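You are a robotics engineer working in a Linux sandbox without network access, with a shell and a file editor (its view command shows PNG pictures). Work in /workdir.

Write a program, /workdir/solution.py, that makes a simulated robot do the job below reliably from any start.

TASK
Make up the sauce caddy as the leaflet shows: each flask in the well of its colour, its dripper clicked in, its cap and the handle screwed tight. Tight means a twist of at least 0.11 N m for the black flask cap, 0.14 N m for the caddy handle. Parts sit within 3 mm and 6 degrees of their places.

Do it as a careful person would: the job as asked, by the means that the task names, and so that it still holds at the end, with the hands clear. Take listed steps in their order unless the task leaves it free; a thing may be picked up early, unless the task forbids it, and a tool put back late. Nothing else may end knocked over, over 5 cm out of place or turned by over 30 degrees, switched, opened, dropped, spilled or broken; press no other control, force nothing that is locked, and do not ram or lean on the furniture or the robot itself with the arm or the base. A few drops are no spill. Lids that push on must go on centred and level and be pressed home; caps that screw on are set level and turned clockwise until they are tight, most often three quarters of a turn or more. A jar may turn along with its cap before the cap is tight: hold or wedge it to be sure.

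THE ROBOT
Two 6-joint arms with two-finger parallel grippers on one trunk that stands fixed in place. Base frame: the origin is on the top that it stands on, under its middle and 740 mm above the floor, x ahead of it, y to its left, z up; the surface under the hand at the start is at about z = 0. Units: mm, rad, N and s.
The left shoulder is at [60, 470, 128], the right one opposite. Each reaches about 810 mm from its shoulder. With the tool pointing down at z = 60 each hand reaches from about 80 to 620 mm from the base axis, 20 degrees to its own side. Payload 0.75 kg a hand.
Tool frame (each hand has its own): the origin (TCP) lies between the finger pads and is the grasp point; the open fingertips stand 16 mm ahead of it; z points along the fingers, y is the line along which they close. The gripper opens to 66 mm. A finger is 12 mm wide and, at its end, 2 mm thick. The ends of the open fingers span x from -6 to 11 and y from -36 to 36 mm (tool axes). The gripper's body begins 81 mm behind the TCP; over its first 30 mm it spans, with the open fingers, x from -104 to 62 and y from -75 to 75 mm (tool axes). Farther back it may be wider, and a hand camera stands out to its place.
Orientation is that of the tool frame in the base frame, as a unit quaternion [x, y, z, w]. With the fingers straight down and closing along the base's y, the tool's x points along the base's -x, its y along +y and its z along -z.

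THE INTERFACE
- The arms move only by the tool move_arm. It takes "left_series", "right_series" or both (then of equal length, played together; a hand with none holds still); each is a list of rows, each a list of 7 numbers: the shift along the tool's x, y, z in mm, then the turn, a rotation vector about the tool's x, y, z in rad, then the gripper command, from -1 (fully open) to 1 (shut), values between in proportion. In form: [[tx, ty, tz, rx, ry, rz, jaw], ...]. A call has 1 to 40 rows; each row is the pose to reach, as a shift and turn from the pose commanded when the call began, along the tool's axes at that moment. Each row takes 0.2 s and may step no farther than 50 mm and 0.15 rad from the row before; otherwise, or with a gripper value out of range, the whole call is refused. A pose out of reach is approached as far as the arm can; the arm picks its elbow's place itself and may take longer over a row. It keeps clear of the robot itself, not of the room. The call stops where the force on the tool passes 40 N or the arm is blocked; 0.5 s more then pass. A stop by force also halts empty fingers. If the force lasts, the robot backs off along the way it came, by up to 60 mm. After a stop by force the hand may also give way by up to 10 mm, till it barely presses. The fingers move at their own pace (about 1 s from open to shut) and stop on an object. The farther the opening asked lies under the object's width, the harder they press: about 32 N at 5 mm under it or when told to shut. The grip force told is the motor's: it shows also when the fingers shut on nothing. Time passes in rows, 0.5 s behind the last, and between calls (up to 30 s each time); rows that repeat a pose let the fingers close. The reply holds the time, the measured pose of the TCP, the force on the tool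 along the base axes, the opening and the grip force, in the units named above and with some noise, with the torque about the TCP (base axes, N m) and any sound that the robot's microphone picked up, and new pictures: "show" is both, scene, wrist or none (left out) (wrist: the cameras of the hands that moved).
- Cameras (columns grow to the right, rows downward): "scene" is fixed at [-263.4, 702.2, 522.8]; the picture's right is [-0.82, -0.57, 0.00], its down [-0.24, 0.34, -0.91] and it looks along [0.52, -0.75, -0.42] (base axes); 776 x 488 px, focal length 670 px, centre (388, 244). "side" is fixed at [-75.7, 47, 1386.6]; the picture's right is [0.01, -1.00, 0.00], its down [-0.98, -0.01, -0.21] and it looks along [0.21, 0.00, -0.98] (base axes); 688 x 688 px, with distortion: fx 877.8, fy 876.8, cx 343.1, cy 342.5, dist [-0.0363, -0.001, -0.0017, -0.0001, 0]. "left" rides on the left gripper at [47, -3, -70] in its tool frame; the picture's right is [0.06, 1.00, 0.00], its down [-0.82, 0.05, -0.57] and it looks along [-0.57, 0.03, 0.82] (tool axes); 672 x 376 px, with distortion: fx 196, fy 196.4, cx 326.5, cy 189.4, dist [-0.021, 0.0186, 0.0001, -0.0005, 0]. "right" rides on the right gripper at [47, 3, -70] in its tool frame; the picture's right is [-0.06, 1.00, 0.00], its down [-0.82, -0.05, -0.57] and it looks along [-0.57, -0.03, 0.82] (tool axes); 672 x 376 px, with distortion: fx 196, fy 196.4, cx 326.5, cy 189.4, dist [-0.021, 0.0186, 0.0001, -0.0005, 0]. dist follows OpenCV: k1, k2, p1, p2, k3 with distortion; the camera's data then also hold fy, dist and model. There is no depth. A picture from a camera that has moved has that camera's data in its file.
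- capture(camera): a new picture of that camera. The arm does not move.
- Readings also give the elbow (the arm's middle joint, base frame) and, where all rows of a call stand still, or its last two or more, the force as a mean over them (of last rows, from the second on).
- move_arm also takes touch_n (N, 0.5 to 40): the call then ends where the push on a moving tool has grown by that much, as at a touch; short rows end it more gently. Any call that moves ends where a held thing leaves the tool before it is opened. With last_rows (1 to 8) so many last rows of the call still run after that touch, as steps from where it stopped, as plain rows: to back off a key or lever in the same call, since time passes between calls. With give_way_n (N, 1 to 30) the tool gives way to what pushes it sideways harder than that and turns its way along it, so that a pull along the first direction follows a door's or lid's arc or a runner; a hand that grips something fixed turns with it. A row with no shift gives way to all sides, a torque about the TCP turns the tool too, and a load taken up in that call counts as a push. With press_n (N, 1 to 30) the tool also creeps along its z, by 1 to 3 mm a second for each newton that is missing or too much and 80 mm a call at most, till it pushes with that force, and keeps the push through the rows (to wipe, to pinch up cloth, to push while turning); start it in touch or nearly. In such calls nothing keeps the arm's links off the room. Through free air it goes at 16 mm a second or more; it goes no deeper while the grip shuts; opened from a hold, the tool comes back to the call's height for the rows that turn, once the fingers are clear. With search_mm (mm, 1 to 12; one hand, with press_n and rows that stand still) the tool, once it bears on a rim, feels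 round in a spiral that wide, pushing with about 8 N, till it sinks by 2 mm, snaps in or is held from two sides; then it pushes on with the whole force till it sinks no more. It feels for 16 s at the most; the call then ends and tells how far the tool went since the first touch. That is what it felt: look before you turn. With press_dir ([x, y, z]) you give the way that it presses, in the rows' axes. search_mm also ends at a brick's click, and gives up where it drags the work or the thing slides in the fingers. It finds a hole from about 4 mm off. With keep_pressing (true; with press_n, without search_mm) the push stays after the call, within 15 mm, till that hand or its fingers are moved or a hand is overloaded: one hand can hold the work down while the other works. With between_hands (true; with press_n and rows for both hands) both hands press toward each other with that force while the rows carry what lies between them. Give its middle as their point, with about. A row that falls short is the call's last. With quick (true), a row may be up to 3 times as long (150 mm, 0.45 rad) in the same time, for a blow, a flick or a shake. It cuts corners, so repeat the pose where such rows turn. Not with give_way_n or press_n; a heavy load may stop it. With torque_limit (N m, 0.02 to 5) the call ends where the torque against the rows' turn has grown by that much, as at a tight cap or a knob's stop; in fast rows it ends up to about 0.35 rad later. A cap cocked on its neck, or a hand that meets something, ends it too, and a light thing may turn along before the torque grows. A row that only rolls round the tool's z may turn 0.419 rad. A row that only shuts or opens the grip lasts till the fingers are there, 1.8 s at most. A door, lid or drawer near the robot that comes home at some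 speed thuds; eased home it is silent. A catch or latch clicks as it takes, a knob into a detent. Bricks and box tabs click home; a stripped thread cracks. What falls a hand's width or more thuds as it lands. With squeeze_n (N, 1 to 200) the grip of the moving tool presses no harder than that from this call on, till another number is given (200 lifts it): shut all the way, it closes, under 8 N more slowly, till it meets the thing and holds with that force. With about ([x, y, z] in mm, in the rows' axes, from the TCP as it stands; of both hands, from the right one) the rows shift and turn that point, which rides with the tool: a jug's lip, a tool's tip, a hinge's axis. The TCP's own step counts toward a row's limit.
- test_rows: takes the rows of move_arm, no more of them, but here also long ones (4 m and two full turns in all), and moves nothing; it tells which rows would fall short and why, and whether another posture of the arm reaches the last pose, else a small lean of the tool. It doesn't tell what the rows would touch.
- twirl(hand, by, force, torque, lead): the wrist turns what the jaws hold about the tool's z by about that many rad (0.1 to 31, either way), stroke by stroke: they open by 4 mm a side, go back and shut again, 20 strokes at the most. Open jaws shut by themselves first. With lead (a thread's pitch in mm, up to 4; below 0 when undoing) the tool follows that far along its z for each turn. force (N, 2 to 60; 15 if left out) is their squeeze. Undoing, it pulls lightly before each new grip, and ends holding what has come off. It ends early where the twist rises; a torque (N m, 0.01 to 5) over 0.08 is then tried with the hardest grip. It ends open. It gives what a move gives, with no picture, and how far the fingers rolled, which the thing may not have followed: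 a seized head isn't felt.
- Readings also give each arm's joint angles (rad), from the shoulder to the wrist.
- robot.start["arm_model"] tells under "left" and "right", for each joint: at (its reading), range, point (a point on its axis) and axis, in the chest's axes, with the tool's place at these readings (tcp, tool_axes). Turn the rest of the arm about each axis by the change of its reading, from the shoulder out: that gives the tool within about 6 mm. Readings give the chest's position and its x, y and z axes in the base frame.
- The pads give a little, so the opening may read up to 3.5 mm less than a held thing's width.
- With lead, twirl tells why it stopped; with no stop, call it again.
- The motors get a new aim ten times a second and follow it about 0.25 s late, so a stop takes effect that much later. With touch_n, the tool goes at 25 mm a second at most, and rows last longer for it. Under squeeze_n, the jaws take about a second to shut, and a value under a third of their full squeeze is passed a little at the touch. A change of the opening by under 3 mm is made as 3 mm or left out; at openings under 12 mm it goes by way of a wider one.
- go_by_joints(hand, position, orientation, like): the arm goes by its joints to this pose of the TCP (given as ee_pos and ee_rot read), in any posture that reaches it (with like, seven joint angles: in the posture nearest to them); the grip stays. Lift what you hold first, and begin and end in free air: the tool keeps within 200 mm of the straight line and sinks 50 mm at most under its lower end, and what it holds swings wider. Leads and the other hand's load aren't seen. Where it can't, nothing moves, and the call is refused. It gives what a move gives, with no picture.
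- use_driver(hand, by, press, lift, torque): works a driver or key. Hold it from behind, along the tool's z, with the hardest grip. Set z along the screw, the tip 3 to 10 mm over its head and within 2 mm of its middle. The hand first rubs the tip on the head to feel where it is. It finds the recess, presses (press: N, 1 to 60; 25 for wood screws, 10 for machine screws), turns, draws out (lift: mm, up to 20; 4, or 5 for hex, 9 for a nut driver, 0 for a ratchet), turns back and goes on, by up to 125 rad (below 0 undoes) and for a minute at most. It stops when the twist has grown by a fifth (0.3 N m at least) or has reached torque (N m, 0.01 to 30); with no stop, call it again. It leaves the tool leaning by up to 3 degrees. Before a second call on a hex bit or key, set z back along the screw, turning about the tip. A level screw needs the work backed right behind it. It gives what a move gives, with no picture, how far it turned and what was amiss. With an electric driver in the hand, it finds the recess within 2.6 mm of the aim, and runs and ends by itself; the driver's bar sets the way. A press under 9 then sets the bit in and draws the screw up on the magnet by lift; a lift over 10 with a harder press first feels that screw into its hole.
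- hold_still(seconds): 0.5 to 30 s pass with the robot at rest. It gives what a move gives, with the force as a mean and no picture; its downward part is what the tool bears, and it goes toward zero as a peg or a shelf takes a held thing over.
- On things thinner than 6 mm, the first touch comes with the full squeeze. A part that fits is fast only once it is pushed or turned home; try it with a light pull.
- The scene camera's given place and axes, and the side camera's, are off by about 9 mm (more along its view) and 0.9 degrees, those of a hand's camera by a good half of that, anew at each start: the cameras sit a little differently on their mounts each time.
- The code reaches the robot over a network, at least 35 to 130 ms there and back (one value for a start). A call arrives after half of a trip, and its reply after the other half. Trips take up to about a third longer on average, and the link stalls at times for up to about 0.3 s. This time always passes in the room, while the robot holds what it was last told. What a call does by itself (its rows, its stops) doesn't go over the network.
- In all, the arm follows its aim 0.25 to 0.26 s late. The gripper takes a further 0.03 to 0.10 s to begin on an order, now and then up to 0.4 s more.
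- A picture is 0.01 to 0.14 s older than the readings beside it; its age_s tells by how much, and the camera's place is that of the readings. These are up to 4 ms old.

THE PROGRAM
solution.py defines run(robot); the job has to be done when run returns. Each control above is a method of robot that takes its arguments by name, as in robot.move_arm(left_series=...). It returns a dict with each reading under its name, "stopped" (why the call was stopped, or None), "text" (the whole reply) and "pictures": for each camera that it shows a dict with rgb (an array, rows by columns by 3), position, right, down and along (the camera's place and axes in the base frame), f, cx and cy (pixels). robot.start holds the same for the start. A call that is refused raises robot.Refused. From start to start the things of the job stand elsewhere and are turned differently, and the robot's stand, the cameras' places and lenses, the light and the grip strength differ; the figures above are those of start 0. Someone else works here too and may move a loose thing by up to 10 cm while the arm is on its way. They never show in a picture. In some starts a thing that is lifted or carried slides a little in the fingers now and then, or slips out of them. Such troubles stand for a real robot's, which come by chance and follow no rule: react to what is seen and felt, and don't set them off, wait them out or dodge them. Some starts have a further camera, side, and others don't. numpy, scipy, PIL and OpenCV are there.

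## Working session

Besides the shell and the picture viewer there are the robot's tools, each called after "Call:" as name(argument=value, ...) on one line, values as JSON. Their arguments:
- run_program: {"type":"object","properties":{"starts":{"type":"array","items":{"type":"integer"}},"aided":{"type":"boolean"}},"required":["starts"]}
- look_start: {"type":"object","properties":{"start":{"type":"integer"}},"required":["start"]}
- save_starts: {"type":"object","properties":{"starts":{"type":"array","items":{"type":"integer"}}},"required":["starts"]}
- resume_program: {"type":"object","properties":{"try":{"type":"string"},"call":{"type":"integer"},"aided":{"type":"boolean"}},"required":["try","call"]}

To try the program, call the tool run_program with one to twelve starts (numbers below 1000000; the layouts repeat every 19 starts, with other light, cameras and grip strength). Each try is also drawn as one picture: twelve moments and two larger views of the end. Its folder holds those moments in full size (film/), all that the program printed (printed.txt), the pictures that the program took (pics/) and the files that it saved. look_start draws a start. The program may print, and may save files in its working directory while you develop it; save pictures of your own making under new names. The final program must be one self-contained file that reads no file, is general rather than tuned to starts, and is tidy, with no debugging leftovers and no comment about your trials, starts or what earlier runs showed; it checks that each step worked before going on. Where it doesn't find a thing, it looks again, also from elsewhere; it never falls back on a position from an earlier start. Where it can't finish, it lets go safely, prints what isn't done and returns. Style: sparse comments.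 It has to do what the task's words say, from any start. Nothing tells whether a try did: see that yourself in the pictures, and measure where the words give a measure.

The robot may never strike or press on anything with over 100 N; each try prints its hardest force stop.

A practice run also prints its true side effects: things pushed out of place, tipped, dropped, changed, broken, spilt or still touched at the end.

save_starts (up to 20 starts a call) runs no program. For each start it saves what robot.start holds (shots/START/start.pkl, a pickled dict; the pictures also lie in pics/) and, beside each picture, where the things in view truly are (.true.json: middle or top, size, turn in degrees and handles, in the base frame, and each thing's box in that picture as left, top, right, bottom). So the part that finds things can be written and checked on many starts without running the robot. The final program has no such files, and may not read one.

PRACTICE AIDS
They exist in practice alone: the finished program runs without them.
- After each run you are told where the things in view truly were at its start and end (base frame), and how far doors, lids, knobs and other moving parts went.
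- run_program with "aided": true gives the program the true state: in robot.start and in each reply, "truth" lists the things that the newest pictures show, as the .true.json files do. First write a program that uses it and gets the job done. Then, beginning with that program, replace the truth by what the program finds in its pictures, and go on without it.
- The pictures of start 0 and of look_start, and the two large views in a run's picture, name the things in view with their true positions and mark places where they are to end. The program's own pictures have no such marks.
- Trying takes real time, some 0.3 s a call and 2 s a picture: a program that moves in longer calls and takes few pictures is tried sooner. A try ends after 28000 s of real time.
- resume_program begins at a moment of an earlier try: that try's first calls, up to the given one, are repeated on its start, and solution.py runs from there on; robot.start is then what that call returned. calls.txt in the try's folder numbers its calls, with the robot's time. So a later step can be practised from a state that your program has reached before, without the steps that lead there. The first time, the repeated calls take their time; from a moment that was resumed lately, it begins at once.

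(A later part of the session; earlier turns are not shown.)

```bash
cd /workdir && cat src/p6_hands.py src/p7_job.py
```

```text
# ---------------------------------------------------------------- handling

def above(T, height):
    return pose(Z * height) @ T


def tip_grip(height, tilt, back=0.):
    """The tool in a standing part's frame, with the fingertips at this height on its axis."""
    return pose((0, 0, height), downward(0, np.radians(tilt))) @ pose((back - 4, 0, -16))


def rod_grip(along, tilt, turn):
    """The tool across the rod of a handle whose x axis points down."""
    return pose((3.5, 0, along), spin(1, np.radians(tilt) + np.pi / 2) @ spin(2, turn)) @ pose((-4, 0, -16))


def turns(count):
    return pose(R=spin(2, np.arange(count) * 2 * np.pi / count))


class Way:
    """How a kind of part is handled. Pairs are for taking and for leaving it; heights are over its seat."""

    def __init__(self, grips, count, width, spread, lifts, mouth, foot=0, mass=0.):
        self.grips, self.turns, self.width, self.spread, self.lifts = grips, turns(count), width, spread, lifts
        self.mouth, self.foot, self.mass = mouth, foot * Z, mass


class Thread:
    """How a kind of part is screwed: grips with their costs, its height when tight and the twist it needs."""

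    def __init__(self, grips, pitch, seat, twist):
        self.grips, self.pitch, self.seat, self.twist = grips, pitch, seat, twist


TILTS = (0, 10, 20, 30, 40, 50)
WAYS = {
    FLASK: Way([(tip_grip(66, tilt, 2), (tilt - 10) / 4) for tilt in TILTS[1:]],
               4, 41.5, (66, 53), (72, 50), mouth=32, mass=.15),
    DRIPPER: Way([(tip_grip(5.7 + tilt / 13, tilt), tilt / 3) for tilt in TILTS],
                 24, 10.5, (32, 28), (36, 22), mouth=8, foot=-8),
    CAP: Way([(tip_grip(10, tilt, -tilt / 20), tilt / 4) for tilt in TILTS],
             24, 27.5, (56, 44), (45, 35), mouth=8),
    HANDLE: Way([(rod_grip(along, tilt, turn), abs(tilt) / 4 + abs(along - 85) / 20 + 20 * (along + 2 * tilt > 100))
                 for along in (85, 50, 120) for tilt in (0, -20, 20, -35, 35) for turn in (0, np.pi)],
                24, 8.5, (32, 46), (50, 12), mouth=6.5),
}
THREADS = {
    CAP: Thread([(tip_grip(6 + tilt / 12, tilt, 3 - tilt / 7), tilt / 5) for tilt in TILTS[:4]], 3.5, CAP_SEAT, .11),
    HANDLE: Thread([(pose((0, 0, 158.5), downward(0, np.radians(tilt))) @ pose((-1, 0, 0)), tilt / 4)
                    for tilt in TILTS[:4]], 1.5, HANDLE_SEAT, .14),
}
NOTCHES = 48


class Hands(Finder):
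    """Takes things up and brings them where they belong."""

    def station(self, arm, tools, lift, opening, ignore, alone=True):
        """The cost of working at each of these tool poses, infinite where the arm cannot."""
        cost = np.full(len(tools), np.inf)
        able = arm.reaches(above(tools, -4)) & arm.reaches(above(tools, lift))
        if able.any():
            q = arm.solve(np.concatenate([above(tools[able], height) for height in (0, lift / 2, lift)]))
            room = self.room(arm, q, opening, ignore, alone=alone).reshape(3, -1).min(0)
            q = q[able.sum():-able.sum()]
            posture = .4 * abs(q[:, 5]) + abs(q[:, 3]) + 60 * np.maximum(0, 1 - q[:, 2]) ** 2 + 8 * np.maximum(0, .6 - q[:, 4])
            cost[able] = np.where(room > 0, posture + .5 * np.maximum(0, 10 - room), np.inf)
        return cost

    def ends(self, arm, thing, place, grip, end):
        """The best turn, and its cost, for taking (end 0) or leaving (end 1) a thing at a place."""
        way = WAYS[thing.model]
        cost = self.station(arm, place @ way.turns @ grip, way.lifts[end], way.spread[end], [thing])
        return way.turns[cost.argmin()], cost.min()

    def plan(self, thing, start, goal, arms=None, end=1):
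        """The cheapest (cost, arm, grip) that takes the thing from one place to another."""
        best = (np.inf, None, None)
        for grip, cost in WAYS[thing.model].grips:
            for arm in arms or self.arms:
                if cost < best[0]:
                    turn, taking = self.ends(arm, thing, start, grip, 0)
                    total = cost + taking + (self.ends(arm, thing, goal, grip, end)[1] if taking < np.inf else 0)
                    if total < best[0]:
                        best = (total, arm, turn @ grip)
        return best

    def need(self, arm, thing, *others):
        """Looks at a thing that must be in its place, and searches for it if it is not."""
        if thing in self.look(arm, thing, *others) and self.look(arm, thing):
            self.find_again(thing)
            raise Trouble('the %s was not where it had been' % thing.name)

    def check_hold(self, arm, thing):
        if arm.opening < 4:
            arm.load = 0.
            thing.hand_to(None)
            self.find_again(thing)
            raise Trouble('the %s slipped out of the hand' % thing.name)

    def take(self, arm, thing, grip):
        way, planned = WAYS[thing.model], thing.place()
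        arm.grip(way.spread[0])
        self.travel(arm, above(planned @ grip, way.lifts[0]))
        thing.root().loosen(level(.5, .005))
        self.need(arm, thing)
        if norm((thing.place() @ grip - planned @ grip)[:3, 3]) > 6:
            raise Trouble('the %s has been moved' % thing.name)
        arm.slide(above(thing.place() @ grip, 12), 18)
        self.look(arm, thing)
        arm.slide(thing.place() @ grip, 6)
        arm.settle(thing.place() @ grip, (4, 0, 16), .8, 1.3)
        arm.grip(0, squeeze_n=200)
        if abs(arm.opening - way.width) > 4:
            arm.grip(way.spread[0])
            arm.rise(way.lifts[0])
            thing.root().loosen(level(3, .05))
            raise Trouble('the fingers did not close on the %s' % thing.name)
        self.attach(arm, thing)
        self.look(arm, thing)
        arm.load = way.mass
        arm.slide(above(arm.place(), way.lifts[0]), 12)
        self.check_hold(arm, thing)
        self.look(arm, thing)

    def attach(self, arm, thing):
        """The closing fingers push the thing about a little and centre it between them."""
        thing.root().loosen(level(1.5, .01))
        thing.hand_to(arm)
        thing.loosen([.2, .5, .2, .005, .006, .012])
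        origin, axis = thing.local[:3, 3], thing.local[:3, 2]
        gripped = origin - axis * (origin @ axis)
        slope = np.r_[Y, np.cross(gripped, Y)] @ twists(thing.local)
        self.belief.fuse(np.eye(len(self.belief.P))[thing.slot], np.outer(slope, slope) / .09, -slope * gripped[1] / .09)

    def mate(self, arm, thing, base, seat):
        """Brings the held thing over its seat on the base and lowers it until it has gone in."""
        way = WAYS[thing.model]
        turn, cost = self.ends(arm, thing, base.place() @ seat, inv(thing.local), 1)
        if cost == np.inf:
            raise Trouble('the %s cannot be brought to its place in this grip' % thing.name)

        def goal(height, aside=(0, 0)):
            return pose((*aside, height)) @ base.place() @ seat @ turn @ inv(thing.local)

        def height():
            return (thing.place() - base.place() @ seat)[2, 3]

        self.travel(arm, goal(way.lifts[1]))
        for attempt in range(12):
            self.check_hold(arm, thing)
            base.root().loosen(level(.3, .003))
            base.loosen(level(.3, .003))
            self.need(arm, base, thing)
            if attempt == 0:
                arm.slide(goal(way.mouth + 7), 10)
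                self.look(arm, base, thing)
            aside = spin(2, 2.4 * attempt)[:2, 0] * .4 * max(0, attempt - 1) ** .7
            foot = apply(thing.local, way.foot)
            arm.settle(goal(way.mouth + 4, aside), foot, .4, 2.2)
            before = (thing.place() - base.place() @ seat)[:3, 3]
            for shift in (apply(goal(way.mouth - 6, aside), foot) - apply(arm.place(), foot), -3.5 * Z):
                arm.trim(foot, shift, touching=True)
                self.say('mate', thing.name, attempt, before - way.mouth * Z, apply(arm.place(), foot) - apply(goal(way.mouth), foot), arm.force())
                if height() < way.mouth - 3.6:
                    return goal
                if arm.force()[2] > 5.5:
                    break
            arm.slide(above(arm.place(), way.mouth + 7 - height()), 6)
        raise Trouble('the %s does not go into its place' % thing.name)

    def release(self, arm, thing, base, seat):
        way = WAYS[thing.model]
        local = inv(base.place() @ seat) @ thing.place()
        arm.grip(way.spread[1])
        arm.load = 0.
        thing.put(seat @ pose(R=spin(2, heading(local))), level(.5, .02, .002, .5), base)
        arm.rise(way.lifts[0])

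    def press(self, arm, tip, forces):
        """Pushes straight down with growing force until something snaps; whether it did."""
        q, start, side = arm.q, apply(arm.place(), tip), np.zeros(3)
        for force in forces:
            stopped = arm.push(q, tip, side - force * Z)
            gone, snapped = apply(arm.place(), tip) - start, 'snap' in arm.reply['text']
            side -= .3 * gone * (1, 1, 0)
            if snapped or stopped or gone[2] < -8:
                break
        self.say('press', force, gone, arm.force(), snapped, stopped)
        arm.push(q, tip, np.zeros(3))
        return snapped

    def free_places(self, thing, near):
        """Places on the table with room all round, the nearest first."""
        grid = np.array([(x, y, 0) for x in range(140, 441, 30) for y in range(-330, 331, 30)], float)
        places = pose(grid[np.argsort(norm(grid[:, :2] - near[:2], axis=1))])
        if thing is self.handle:
            places = (places[:, None] @ turns(4) @ LYING).reshape(-1, 4, 4)
        points = apply(places, skin(thing.model)[::5, :3])
        obstacles = [(other.place(), other.model) for other in self.known(thing)] + [(np.eye(4), FIXTURES)]
        gap = np.min([distance(model.solids, apply(inv(place), points)).min(1) for place, model in obstacles], 0)
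        return places[gap > 32]

    def set_down(self, arm, thing, places):
        """Leaves the held thing at the first of the places that the arm can bring it to."""
        way = WAYS[thing.model]
        for place in places:
            turn, cost = self.ends(arm, thing, place, inv(thing.local), 0)
            if cost < 15:
                break
        else:
            raise Trouble('no place to put the %s down' % thing.name)
        self.travel(arm, above(place @ turn @ inv(thing.local), 25))
        self.check_hold(arm, thing)
        self.look(arm, thing)
        goal = place @ turn @ inv(thing.local)
        arm.slide(above(goal, 7), 8)
        arm.slide(above(goal, -3), 4, touching=True)
        arm.grip(way.spread[0])
        arm.load = 0.
        thing.put(place @ turn, level(2.5, .04))
        arm.rise(way.lifts[0])
        self.need(arm, thing)

    def relay(self, thing, goal, arms=None):
        """Moves a thing to a place on the table from where one of the arms can take it to its goal."""
        start = thing.place()
        for place in self.free_places(thing, np.array([260, start[1, 3] / 6]))[:120]:
            if self.plan(thing, place, goal, arms)[0] < 16:
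                _, arm, grip = self.plan(thing, start, place, end=0)
                if arm:
                    self.take(arm, thing, grip)
                    return self.set_down(arm, thing, [place])
        raise Trouble('the %s is out of reach' % thing.name)

    def pass_handle(self, giver, meeting, grip):
        """The giver holds the handle out by its rod and the other hand takes it by the knob."""
        handle, taker, way = self.handle, self.other(giver), WAYS[HANDLE]
        turn, cost = self.ends(giver, handle, meeting, inv(handle.local), 1)
        if cost == np.inf:
            raise Trouble('the handle cannot be held out in this grip')
        self.travel(giver, meeting @ turn @ inv(handle.local))
        self.check_hold(giver, handle)
        self.look(giver, handle)
        cost = self.station(taker, handle.place() @ way.turns @ grip, 1, 56, [handle], alone=False)
        if cost.min() == np.inf:
            raise Trouble('the knob cannot be reached')
        grip = way.turns[cost.argmin()] @ grip
        taker.grip(56)
        self.travel(taker, handle.place() @ above(grip, 55), alone=False)
        for height in (20, 0):
            self.look(taker, handle)
            taker.slide(handle.place() @ above(grip, height), 12)
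        self.look(taker, handle)
        taker.settle(handle.place() @ grip)
        taker.grip(0, squeeze_n=200)
        if abs(taker.opening - 28) > 4:
            taker.grip(56)
            taker.slide(handle.place() @ above(grip, 55))
            raise Trouble('the fingers did not close on the knob')
        giver.grip(36)
        self.attach(taker, handle)
        handle.loosen([.7, .3, .7, .01, .02, .001])
        giver.slide(giver.place() @ pose((0, 0, -60)))
        self.look(giver, handle)
        self.look(taker, handle)
        self.park(giver)
        self.active = taker

    def strokes(self, thing, origin):
        """The best arm, grip and clockwise run of turns for screwing a thing that stands at the origin."""
        best, circle = (np.inf, None, None, None), turns(NOTCHES)[::-1]
        for arm in self.arms:
            for grip, cost in THREADS[thing.model].grips:
                tools = pose(origin) @ circle @ grip
                costs = self.station(arm, tools, 25, 44, [thing])
                costs[abs(arm.solve(tools)[:, 5]) > 2.6] = np.inf
                for count in (4, 8, 12, 16, 24, 32):
                    runs = (np.arange(NOTCHES)[:, None] + np.arange(count + 2)) % NOTCHES
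                    totals = cost + costs[runs].max(1) + 80 / count
                    if totals.min() < best[0]:
                        best = (totals.min(), arm, grip, circle[runs[totals.argmin()]])
        if best[1] is None:
            raise Trouble('neither hand has room to screw the %s' % thing.name)
        return best[1:]

    def screw(self, thing):
        """Turns a thing clockwise, stroke by stroke, until the twist is enough; the grip slips before a thread strips."""
        thread = THREADS[thing.model]
        arm, grip, run = self.strokes(thing, thing.place()[:3, 3])
        self.say('strokes', thing.name, arm.name, 180 - np.degrees(lean(grip)), len(run))
        head = grip[2, 3] * Z

        def tools(notches):
            return pose(apply(thing.place(), head) - head) @ run[notches] @ grip

        at, turned, idle, twist = len(run) // 2, 0, [], 0.
        arm.grip(44)
        self.travel(arm, above(tools(at), 25))
        self.need(arm, thing)
        arm.slide(tools(at), 10)
        while turned < 5 * NOTCHES and twist < thread.twist + .05:
            arm.follow(arm.pace(np.vstack([arm.q, arm.solve(tools(np.arange(at, -1, -1)))]), 25, .14))
            self.look(arm, thing)
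            arm.slide(tools(1))
            idle.append(arm.twist())
            arm.settle(tools(1), tolerance=.8)
            arm.grip(0, squeeze_n=22)
            if abs(arm.opening - 27.5) > 4:
                break
            at, axis, start, high = 1, pose(apply(thing.place(), head)), arm.place(), []
            while at < len(run) - 1 and len(high) < 3:
                notches = np.arange(at + 1, min(at + (2 if high else 9), len(run)))
                gone = (notches - 1) / NOTCHES
                path = axis @ pose(-gone[:, None] * thread.pitch * Z, spin(2, -2 * np.pi * gone)) @ inv(axis) @ start
                limit = {} if high else {'torque_limit': .07}
                stopped = arm.follow(arm.solve(path), touching=True, onset=.008, **limit)
                reached = notches[norm((path - arm.place())[:, :3, :3], axis=(1, 2)).argmin()]
                at, turned = reached, turned + reached - at
                self.say('   turn', at, turned, arm.twist(), arm.opening, arm.force(), (arm.place() - path[reached - notches[0]])[:3, 3], stopped)
                if arm.opening < 23:
                    break
                if stopped or high or arm.twist() > np.median(idle) + .11:
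                    high.append(arm.twist())
                else:
                    idle.append(arm.twist())
            if high:
                twist = max(high) - np.median(idle)
            arm.grip(44)
            thing.local = above(thing.local, -(at - 1) * thread.pitch / NOTCHES)
            thing.local[2, 3] = max(thing.local[2, 3], thread.seat)
            thing.root().loosen(level(.5, .005))
            thing.parent.loosen(level(.4, .01))
            thing.loosen(level(.2, 0, .005, .8))
            self.say(' stroke', turned, twist, np.median(idle), thing.local[:3, 3])
        arm.rise(25)
        self.need(arm, thing)
        self.say('screwed', thing.local[:3, 3], np.degrees(lean(thing.local)))
        if twist < thread.twist + .05 or thing.local[2, 3] > thread.seat + 2.8:
            raise Trouble('the %s is not screwed tight' % thing.name)
# ---------------------------------------------------------------- the job

class Job(Hands):
    """The leaflet's steps. Each does one piece of its work from whatever state things are in."""

    def __init__(self, robot):
        super().__init__(robot)
        self.done = set()

    def seats(self, thing):
        """The (base, seat) pairs that are open to a part."""
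        if thing.model is FLASK:
            return [(self.caddy, pose((*WELLS[thing.name.split()[0]], WELL_FLOOR)))]
        if thing.model is HANDLE:
            return [(self.caddy, pose(Z * HANDLE_REST))]
        taken = [other.parent for other in self.known(thing) if other.model is thing.model]
        height = FLASK_TOP if thing.model is DRIPPER else CAP_REST
        return [(flask, pose(Z * height)) for flask in self.flasks.values() if flask not in taken]

    def fetch(self, parts):
        """Takes up one of the parts, the one for the most awkward seat first; returns (arm, part, base, seat)."""
        for part in parts:
            if part.held():
                base, seat = min(self.seats(part), key=lambda option: self.ends(
                    part.parent, part, option[0].place() @ option[1], inv(part.local), 1)[1])
                return part.parent, part, base, seat
        plans = [[(*self.plan(part, part.place(), base.place() @ seat), part, base, seat)
                  for base, seat in self.seats(part)] for part in parts]
        costs = np.array([[min(plan[0], 1e3) for plan in row] for row in plans])
        pairs = zip(*linear_sum_assignment(costs ** 2)) if costs.shape[1] > 1 else ((k, 0) for k in range(len(parts)))
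        _, arm, grip, part, base, seat = max((plans[i][k] for i, k in pairs), key=lambda plan: plan[0] if plan[1] else -1)
        self.say('fetch', part.name, base.name, _, arm and (arm.name, 180 - np.degrees(lean(grip))))
        if arm is None:
            self.relay(part, base.place() @ seat)
            return self.fetch(parts)
        self.take(arm, part, grip)
        return arm, part, base, seat

    def confirm(self, arm, part, seat, tolerance):
        """Looks whether a part that was let go sits on its seat."""
        part.parent.loosen(level(.5, .005))
        part.loosen(level(0, 0, .01, 2.5))
        self.need(arm, part)
        self.say('confirm', part.name, (part.local - seat)[:3, 3], np.degrees(lean(part.local)))
        if abs(part.local[2, 3] - seat[2, 3]) > tolerance or lean(part.local) > .1:
            raise Trouble('the %s does not sit right' % part.name)

    def place_flask(self, flasks):
        arm, flask, caddy, seat = self.fetch(flasks)
        goal = self.mate(arm, flask, caddy, seat)
        arm.slide(goal(-2), 8, touching=True)
        self.release(arm, flask, caddy, seat)
        self.confirm(arm, flask, seat, 3)
        flask.put(seat @ pose(R=spin(2, heading(flask.local))), level(.5, .02), caddy)
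        self.done.add(flask)

    def click_dripper(self, drippers):
        arm, dripper, flask, seat = self.fetch(drippers)
        self.mate(arm, dripper, flask, seat)
        if not self.press(arm, dripper.local[:3, 3], (6, 12, 18, 23, 28, 33)):
            arm.rise(25)
            raise Trouble('the dripper did not click in')
        self.release(arm, dripper, flask, seat)
        self.done.add(dripper)
        self.confirm(arm, dripper, seat, 3)
        dripper.put(seat, level(.2, 0), flask)

    def screw_cap(self, caps):
        cap = next((cap for cap in caps if cap.rides_on(self.caddy)), None)
        if cap is None:
            arm, cap, flask, seat = self.fetch(caps)
            goal = self.mate(arm, cap, flask, seat)
            arm.slide(goal(-2), 4, touching=True)
            self.release(arm, cap, flask, seat)
            self.confirm(arm, cap, seat, 4)
        self.screw(cap)
        self.done.add(cap)

    def screw_handle(self, handles):
        handle, = handles
        (caddy, seat), = self.seats(handle)
        if handle.parent is not caddy:
            arm, grip, _ = self.strokes(handle, apply(caddy.place(), seat[:3, 3]))
            if not handle.held():
                giver = self.other(arm)
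                meeting = pose((280, 0, 310), spin(0, -arm.side * np.pi / 4)) @ pose((0, 0, -160))
                if self.plan(handle, handle.place(), meeting, [giver])[0] > 20:
                    self.relay(handle, meeting, [giver])
                self.take(giver, handle, self.plan(handle, handle.place(), meeting, [giver])[2])
                self.pass_handle(giver, meeting, grip)
            arm = handle.parent
            goal = self.mate(arm, handle, caddy, seat)
            arm.slide(goal(-1), 4, touching=True)
            self.release(arm, handle, caddy, seat)
            handle.loosen(level(0, 0, .03, .5))
            self.confirm(arm, handle, seat, 4)
        self.screw(handle)
        self.done.add(handle)

    def tidy_up(self):
        """Puts down whatever a hand still holds."""
        for arm in self.arms:
            thing = self.load_of(arm)
            if thing and thing.model is DRIPPER:
                seat = max(SOCKETS, key=lambda seat: min([norm((other.local - seat)[:3, 3]) for other in self.known()
                                                          if other.parent is self.holder], default=0))
                goal = self.mate(arm, thing, self.holder, seat)
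                arm.slide(goal(-1), 4, touching=True)
                self.release(arm, thing, self.holder, seat)
            elif thing:
                self.set_down(arm, thing, self.free_places(thing, thing.place()[:3, 3]))

    def attempt(self, step, *arguments):
        try:
            step(*arguments)
            return True
        except (Trouble, self.robot.Refused) as trouble:
            print(trouble)
            return False

    def work(self):
        """Goes through the steps in order; returns the parts that are not in place."""
        steps = [(self.place_flask, list(self.flasks.values())), (self.click_dripper, self.drippers),
                 (self.screw_cap, self.caps), (self.screw_handle, [self.handle])]
        if any(self.attempt(self.survey) for _ in range(2)):
            for step, parts in steps:
                failures = 0
                while failures < 7 and not self.done.issuperset(parts):
                    failures = 0 if self.attempt(step, [part for part in parts if part not in self.done]) else failures + 1
                    if failures in (2, 4):
                        self.attempt(self.tidy_up)
                if failures:
                    break
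        self.attempt(self.tidy_up)
        for arm in self.arms:
            self.attempt(self.park, arm)
        return [part.name for _, parts in steps for part in parts if part not in self.done]


def run(robot):
    missing = Job(robot).work()
    print('not done: ' + ', '.join(missing) if missing else 'the caddy is made up')
```

```bash
cd /workdir && cat src/p3_arm.py src/p4_cell.py
```

```text
# ---------------------------------------------------------------- the arms

OFFSET, DRIFT, SAG, STAND, STRETCH, MOUNT = (slice(*s) for s in ((0, 6), (6, 12), (12, 18), (18, 24), (24, 26), (26, 32)))
DRIFT_SIGMA = np.array([.001, .001, .001, .002, .002, .002])
ARM_SIGMA = np.r_[.012, .012, .012, .04, .015, .04, DRIFT_SIGMA, 0, .0012, .0012, .003, .003, 0,
                  [1.5] * 3, [.006] * 3, 1.5, 1.5, [5.5] * 3, [.007] * 3]
DROOP = 0.0027
FRICTION = np.array([.0045, .010, .007, .002, .003, .005])
GIVE = np.array([.0037, .0037, .0037, .018, .018, .018])
OPEN = 66.


class Arm:
    """Joint values are always as the robot reads them; poses are true ones."""

    def __init__(self, robot, belief, name):
        self.robot, self.belief, self.name = robot, belief, name
        self.side = 1 if name == 'left' else -1
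        self.stand = pose((60, 470 * self.side, 128))
        self.error = np.zeros(len(ARM_SIGMA))
        belief.enrol(self, ARM_SIGMA)
        self.mount = inv(self.read_pose(robot.start)) @ camera_pose(robot.start['pictures'][name])
        self.table_colour = np.array([150., 140., 110.])
        self.jaw, self.load, self.slack, self.aimed = -1., 0., np.zeros(6), None
        self.read(robot.start)
        self.q_seen = self.q

    def read_pose(self, reply):
        return pose(reply[self.name + '_ee_pos'], Rotation.from_quat(reply[self.name + '_ee_rot']).as_matrix())

    def read(self, reply):
        self.reply, self.opening = reply, reply[self.name + '_width']
        self.q = inverse(inv(self.stand) @ self.read_pose(reply))
        return reply

    def force(self):
        return np.array(self.reply[self.name + '_force'])

    def twist(self):
        return self.reply[self.name + '_torque'][2]

    def correct(self, change):
        self.error = self.error + change

    def bend(self, q):
        return self.error[OFFSET] + self.error[DRIFT] + self.error[SAG] * gravity(q, self.load)

    def base(self):
        return self.stand @ nudge(self.error[STAND])

    def place(self, q=None):
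        q = self.q if q is None else q
        return self.base() @ forward(q + self.bend(q), self.error[STRETCH])[0]

    def solve(self, T):
        q = inverse(inv(self.base()) @ T, self.error[STRETCH], LEAST_FOLD)
        return q - self.bend(q)

    def reaches(self, T):
        q = self.solve(T)
        near = norm((self.place(q) - T)[..., :3, 3], axis=-1) < 1
        return near & (q > LOW).all(-1) & (q < HIGH).all(-1)

    def eye(self):
        return self.mount @ nudge(self.error[MOUNT])

    def jacobian(self, camera=False):
        base = self.base()
        T, axes, points = forward(self.q + self.bend(self.q), self.error[STRETCH])
        axes, points = axes @ base[:3, :3].T, apply(base, points)
        joints = np.vstack([np.cross(points, axes).T, axes.T])
        links = np.vstack([unit(points[2:4] - points[1:3]).T, np.zeros((3, 2))])
        J = np.zeros((6, len(self.belief.P)))
        J[:, self.slot] = np.hstack([joints, joints, joints * gravity(self.q, self.load), twists(base), links,
                                     twists(base @ T @ self.eye()) * camera])
        return J

    def stand_as_in(self, shot):
        """The part of the arm's error that changes with posture fades with the way gone."""
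        keep = np.exp(-norm(shot.q - self.q_seen) / 0.6)
        self.q = self.q_seen = shot.q
        self.error[DRIFT] *= keep
        slot = slice(self.slot.start + DRIFT.start, self.slot.start + DRIFT.stop)
        self.belief.fade(slot, keep, (1 - keep ** 2) * np.diag(DRIFT_SIGMA) ** 2)

    def shoot(self):
        return Shot(self, self.robot.capture(camera=self.name)['pictures'][self.name])

    def aim(self, q, slack):
        """The pose to command so that the soft joints come to rest at q."""
        q = q - DROOP * gravity(q, self.load) + FRICTION * slack
        q[..., 2] = np.maximum(q[..., 2], BEND + .03)
        return forward(q)[0]

    def send(self, steps, **options):
        rows = [[*map(float, T[:3, 3]), *map(float, rotvec(T[:3, :3])), float(self.jaw)] for T in steps]
        return self.read(self.robot.move_arm(**{self.name + '_series': rows}, **options))

    def follow(self, path, touching=False, onset=.001, **options):
        """Runs through joint values, one row each; returns why it stopped early, if it did.

        In free air each move starts from the readings, after a touch from the last aim.
        A joint's aim leads by its friction once it has gone by the onset.
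        """
        path = list(path)
        while path:
            last = self.q if self.aimed is None else self.aimed
            aims = [self.aim(last, self.slack)]
            while path and len(aims) <= 40:
                slack = np.clip(self.slack + (path[0] - last) / onset, -1, 1)
                aim = self.aim(path[0], slack)
                step = inv(aims[-1]) @ aim
                size = max(norm(step[:3, 3]) / 48, norm(rotvec(step[:3, :3])) / .145)
                if size > 1:
                    path.insert(0, last + (path[0] - last) / np.ceil(size))
                else:
                    last, self.slack = path.pop(0), slack
                    aims.append(aim)
            stopped = self.send(inv(aims[0]) @ aims[1:], **options)['stopped']
            self.aimed = last if touching and not stopped else None
            if stopped:
                return stopped

    def pace(self, stations, speed, turning=.1):
        """Cuts a dense joint path into rows of at most speed mm, easing in and out, and coming to rest."""
        T = forward(stations)[0]
        turn = rotvec(T[:-1, :3, :3].swapaxes(1, 2) @ T[1:, :3, :3])
        cost = np.max([norm(np.diff(T[:, :3, 3], axis=0), axis=1) / speed, norm(turn, axis=1) / turning,
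                       abs(np.diff(stations, axis=0)).max(1) / 0.14], 0)
        gone = np.r_[0, np.cumsum(cost + 1e-9)]
        ramp = np.ones(int(np.ceil(gone[-1])))
        ramp = np.r_[.35, ramp, .35, .12, 0] if gone[-1] > 1 else np.r_[ramp, 0, 0]
        marks = np.cumsum(ramp) / ramp.sum() * gone[-1]
        return np.stack([np.interp(marks, gone, stations[:, j]) for j in range(6)], 1)

    def joint_line(self, *ends):
        return np.vstack([np.linspace(a, b, 2 + int(abs(b - a).max() / .03)) for a, b in zip(ends, ends[1:])])

    def tool_line(self, start, goal):
        share = np.linspace(0, 1, 3 + int(norm(goal[:3, 3] - start[:3, 3]) / 6))[:, None]
        turn = rotvec(start[:3, :3].T @ goal[:3, :3])
        return self.solve(pose(start[:3, 3] + share * (goal[:3, 3] - start[:3, 3]), start[:3, :3] @ rot(share * turn)))

    def upward(self, start, tip, height):
        """Joint values that lift a point of the tool straight up, leaning the tool where the arm is too short."""
        foot, shoulder = apply(start, tip), self.base()[:3, 3]
        tilts = rot(np.linspace(0, .8, 161)[:, None] * unit(np.cross(foot - shoulder, Z)))
        lifted = pose(foot + np.linspace(0, height, 3 + int(height / 6))[:, None, None] * Z, tilts) @ pose(-foot) @ start
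        span = norm(apply(lifted, (0, 0, -HAND)) - shoulder, axis=-1)
        longest = max(span[0, 0], (UPPER + FORE + self.error[STRETCH].sum()) * np.cos(LEAST_FOLD / 2))
        return self.solve(lifted[np.arange(len(span)), np.maximum(span, longest).argmin(1)])

    def slide(self, goal, speed=25, **options):
        return self.follow(self.pace(self.tool_line(self.place(), goal), speed), **options)

    def rise(self, height):
        self.follow(self.pace(self.upward(self.place(), 16 * Z, height), 18))

    def trim(self, tip, shift, touching=False):
        """Shifts a point of the tool a little by the wrist and, for height, the shoulder; the other joints stay stuck."""
        start = self.q if self.aimed is None else self.aimed
        joints, rows = ([1, 3, 4, 5], [0, 1, 2, 3]) if shift[2] else ([3, 4, 5], [0, 1, 3])
        q, target = start.copy(), apply(forward(start)[0], tip) + shift
        for _ in range(2):
            T, axes, points = forward(q)
            J = np.c_[np.cross(axes, apply(T, tip) - points), 200 * axes[:, 2]].T
            q[joints] += np.linalg.lstsq(J[rows][:, joints], np.r_[target - apply(T, tip), 0][rows], .02)[0]
        before = self.q
        self.follow(self.pace(self.joint_line(start, q), 4), touching)
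        self.log('trim', self.name, shift, apply(forward(self.q)[0], tip) - target, 1000 * (q - start), 1000 * (self.q - q))

    def log(self, *words):
        pass

    def settle(self, goal, tip=(0, 0, 0), tolerance=1., upright=2.):
        """Corrects until a point of the tool is where the goal has it, within tolerance sideways and upright in height."""
        for attempt in range(6):
            now = self.place()
            miss = apply(goal, tip) - apply(now, tip)
            if attempt < 2 and (norm(miss[:2]) > 4 or abs(miss[2]) > 8 or norm(rotvec(goal[:3, :3] @ now[:3, :3].T)) > .03):
                self.slide(goal)
            elif abs(miss[2]) > upright and attempt < 4:
                self.trim(tip, miss)
            elif norm(miss[:2]) > tolerance:
                self.trim(tip, miss * (1, 1, 0))
            else:
                return

    def push(self, q, tip, force):
        """Aims beyond q so that the springy joints push with this force at a point of the tool."""
        T, axes, points = forward(q)
        beyond = q + GIVE * (np.cross(axes, apply(T, tip) - points) @ force) / 1000
        line = self.joint_line(self.q if self.aimed is None else self.aimed, beyond)
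        return self.follow(self.pace(line, 5), touching=True)

    def grip(self, opening, **options):
        self.jaw = float(np.clip(1 - 2 * opening / OPEN, -1, 1))
        self.send([np.eye(4)], **options)


# ---------------------------------------------------------------- the work place

def hand_points(opening):
    """Points on the fingers and the gripper's body, each with the gap it should keep."""
    rows = []
    for d in (0, 5, 11, 18, 26, 35, 46, 58, 72, 86):
        for x in np.linspace(-0.6 - .32 * d, 9.4 + .21 * d, 2 + (d > 15)):
            for y in (opening / 2 + .08 * d, opening / 2 + 1.4 + min(.4 * d, 8 + .3 * d)):
                rows += [(x, side * y, 16 - d, 1.5 + d / 25) for side in (-1, 1)]
    for x in np.linspace(-104, 62, 9):
        for y in np.linspace(-75, 75, 8):
            rows += [(x, y, z, 5) for z in (-81, -110, -150) if z == -81 or x in (-104, 62) or abs(y) == 75]
    return np.array(rows + [(47, y, -70, 14) for y in (-12, 12)])


def skin(model):
    rows = [np.c_[perimeter(*size)[0][::14, :2] + (x, y)] for x, y, _, _, *size in model.solids]
    return np.array([(*p, z, 3) for ring, solid in zip(rows, model.solids) for p in ring
                     for z in np.linspace(solid[2], solid[3], 2 + int((solid[3] - solid[2]) / 20))])


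FIXTURES = Model([(0, 0, 0, 110, 54, 54, 54), (-12, 0, 0, 900, 42, 36, 36),
                  (40, 470, 0, 60, 125, 105, 90), (40, -470, 0, 60, 125, 105, 90),
                  (60, 470, 0, 200, 70, 70, 70), (60, -470, 0, 200, 70, 70, 70)])
SURVEYS = [[(230, 40, -80, 0), (260, 170, -90, 0), (350, 200, 0, 0), (400, 330, -20, 15), (260, 340, -90, 0),
            (220, 200, 0, 0), (60, 230, 0, 0)],
           [(330, 420, -45, 0), (400, 260, -45, 10), (300, 110, -45, 5), (170, 110, -45, 0), (130, 250, -100, 0)]]
SURVEY_HEIGHT = 290
SEEN = 0.5
LOOSE = [level(1.5, .03), level(6, .12)]
SLID = np.array([1.5, .3, 2, .01, .05, .02])
IN_HAND = {DRIPPER: [SLID / 2], CAP: [SLID], FLASK: [SLID, 4 * SLID], HANDLE: [SLID, 4 * SLID]}


class Cell:
    """Knows where things are, looks at them, and moves the arms clear of them."""

    def __init__(self, robot):
        self.robot, self.belief = robot, Belief()
        self.arms = [Arm(robot, self.belief, name) for name in ('left', 'right')]
        self.things, self.active = [], None
        self.leaflet = self.thing('leaflet', LEAFLET)
        self.caddy, self.holder = self.thing('caddy', CADDY), self.thing('holder', HOLDER)
        self.flasks = {colour: self.thing(colour + ' flask', FLASK) for colour in WELLS}
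        self.drippers = [self.thing('dripper', DRIPPER) for _ in WELLS]
        self.caps = [self.thing('cap', CAP) for _ in WELLS]
        self.handle = self.thing('handle', HANDLE)

    def thing(self, name, model):
        self.things.append(Thing(self.belief, name, model))
        return self.things[-1]

    def known(self, *but):
        return [thing for thing in self.things if thing.local is not None and thing not in but]

    def other(self, arm):
        return self.arms[arm is self.arms[0]]

    def load_of(self, arm):
        return next((thing for thing in self.known() if thing.parent is arm), None)

    def match(self, shot, thing):
        arm = shot.arm
        arm.stand_as_in(shot)
        view, place = inv(arm.place() @ arm.eye()), thing.place()
        H = inv(twists(place)) @ (thing.jacobian() - arm.jacobian(camera=True))
        blockers = [(view @ other.place(), other.model) for other in self.known(thing)]
        return Match(shot, thing.model, view @ place, H @ self.belief.P @ H.T, blockers), H

    def measure(self, shot, things):
        """Updates things from a shot; returns the share of their edges that it shows in place."""
        found = expected = 0
        for thing in things:
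            match, H = self.match(shot, thing)
            thing.share = match.share * (match.surprise < 24)
            thing.match = match
            if thing.share >= SEEN:
                self.belief.fuse(H, match.information, match.pull)
            found, expected = found + thing.share * match.count, expected + match.count
        return found / max(expected, 1)

    def track(self, shot, thing, slacks=()):
        """Measures a thing with all that it is part of; a move by a slack is believed if that fits clearly better."""
        root = thing.root()
        group = sorted((other for other in self.known() if other.rides_on(root)),
                       key=lambda other: (other is not root, other.rides_on(thing)))
        shot.arm.stand_as_in(shot)
        before = self.belief.save()
        best, after = self.measure(shot, group), self.belief.save()
        allowed = None
        for slack in slacks:
            if best < 0.7:
                self.belief.load(before)
                root.loosen(slack)
                share = self.measure(shot, group)
                if share > max(best + 0.13, SEEN):
                    best, after = share, self.belief.save()
                    allowed = slack
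        self.belief.load(after)
        self.note(group, best, allowed)
        return best

    def note(self, thing, best, allowed):
        pass

    def say(self, *words):
        pass

    def look(self, arm, *things):
        """Takes a picture and measures the things in it; returns those that it does not show."""
        shot = arm.shoot()
        if not any(thing.rides_on(self.caddy) for thing in things):
            self.track(shot, self.caddy)
        return [thing for thing in things
                if self.track(shot, thing, IN_HAND[thing.model] if thing.held() else LOOSE) < SEEN or thing.share < .8 * SEEN]

    def fit_fingers(self, arm, shots):
        """Finds the camera's place on the hand from the fingers in the mean of the shots."""
        fingers = Thing(self.belief, 'fingers', finger_model(shots[0].opening))
        fingers.put(np.eye(4), np.zeros(6), arm)
        mean = copy.copy(shots[-1])
        mean.rgb, mean.blurs = np.mean([shot.rgb for shot in shots], 0), {}
        match, H = self.match(mean, fingers)
        if match.share < 0.5:
            raise Trouble('the fingers of the %s hand are not where they should be' % arm.name)
        self.belief.fuse(H, match.information, match.pull)
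        for shot in shots:
            shot.cover()

    def room(self, arm, q, opening, ignore=(), carried=None, alone=False):
        """The least gap, beyond the gaps to be kept, of the hand, the forearm and what is carried."""
        marks = hand_points(opening)
        if carried is not None:
            model, hold = carried
            marks = np.vstack([marks, np.c_[apply(hold, skin(model)[:, :3]), skin(model)[:, 3]]])
        T, _, joints = forward(q + arm.bend(q), arm.error[STRETCH])
        share = np.linspace(0, 1, 8)[:, None]
        forearm = joints[:, 2:3] * (1 - share) + joints[:, 3:4] * share
        points = apply(arm.base(), np.concatenate([apply(T, marks[:, :3]), forearm], 1))
        keep = np.r_[marks[:, 3], [45] * 8]
        gap = np.minimum(points[..., 2] + 1, 200) - keep
        obstacles = [(thing.place(), thing.model) for thing in self.known(*ignore) if not thing.rides_on(arm)]
        if not alone:
            obstacles.append((self.other(arm).place(), OTHER_HAND))
        for place, model in obstacles + [(np.eye(4), FIXTURES)]:
            near = norm(points - apply(place, model.middle), axis=-1) < model.size + 60
            if near.any():
                apart = distance(model.solids, apply(inv(place), points[near])) - np.broadcast_to(keep, near.shape)[near]
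                gap[near] = np.minimum(gap[near], apart)
        return gap.min(1)

    def route(self, arm, goal):
        """A dense joint path to the joint values of the goal: up, if need be toward open ground, across and down."""
        held = self.load_of(arm)
        carried = held and (held.model, held.local)
        tip = held.local[:3, 3] if held else 16 * Z
        ends = np.array([arm.q, goal])
        room = self.room(arm, ends, arm.opening, carried=carried)
        best = (-np.inf, None)
        for inward in (0, 80, 160, 240):
            for height in (0, 70, 120, 170, 200, 240, 290):
                legs = []
                for T in arm.place(ends):
                    leg = arm.upward(T, tip, max(0, height - apply(T, tip)[2]))
                    top, home = arm.place(leg[-1]), (np.array([300, 260 * arm.side, 0]) - T[:3, 3]) * (1, 1, 0)
                    legs.append(np.vstack([leg, arm.tool_line(top, pose(unit(home) * min(norm(home), inward)) @ top)]))
                path = np.vstack([legs[0], arm.joint_line(legs[0][-1], legs[1][-1]), legs[1][::-1]])
                tool = arm.place(path)
                if held and held.model is FLASK:
                    axis = (tool @ held.local)[:, :3, 2]
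                    back = unit(np.cross(axis, Z)) * np.maximum(lean(tool @ held.local) - .2, 0)[:, None]
                    path = arm.solve(pose(tool[:, :3, 3], rot(back) @ tool[:, :3, :3]))
                path = np.clip(path, np.minimum(LOW - .08, ends.min(0)), np.maximum(HIGH + .03, ends.max(0)))
                tool = arm.place(path)
                if abs(np.diff(path, axis=0)).max() > .3 or held and held.model is FLASK and lean(tool @ held.local).max() > .55:
                    continue
                away = norm(tool[:, None, :3, 3] - tool[[0, -1], :3, 3], axis=-1)
                wanted = np.minimum(np.minimum(room - 1.5, 2) + .25 * np.maximum(away - 10, 0), 18).min(1)
                gaps = self.room(arm, path, arm.opening, carried=carried)
                if (gaps >= wanted).all():
                    return path
                if (gaps > np.minimum(wanted, -1)).all():
                    best = max(best, ((gaps - wanted).min(), path), key=lambda option: option[0])
        if best[1] is None:
            raise Trouble('no free way for the %s arm' % arm.name)
        return best[1]

    def travel(self, arm, goal, speed=36, alone=True):
        if alone and self.active not in (arm, None):
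            self.park(self.active)
        self.active = arm
        stopped = arm.follow(arm.pace(self.route(arm, arm.solve(goal)), speed))
        if stopped:
            raise Trouble('the %s arm was stopped: %s' % (arm.name, stopped))

    def park(self, arm):
        held = self.load_of(arm)
        tilt = np.pi - lean(held.local) if held and held.model is not HANDLE else 0
        self.travel(arm, pose((270 + 200 * np.sin(tilt), 440 * arm.side, 310), downward(0, tilt)), 42, alone=False)
        self.active = None

    def sweep(self, arm, views):
        shots = []
        for x, y, yaw, tilt in views:
            self.travel(arm, pose((x, y * arm.side, SURVEY_HEIGHT), downward(*np.radians([yaw * arm.side, tilt]))), 42)
            shots.append(arm.shoot())
        return shots
```

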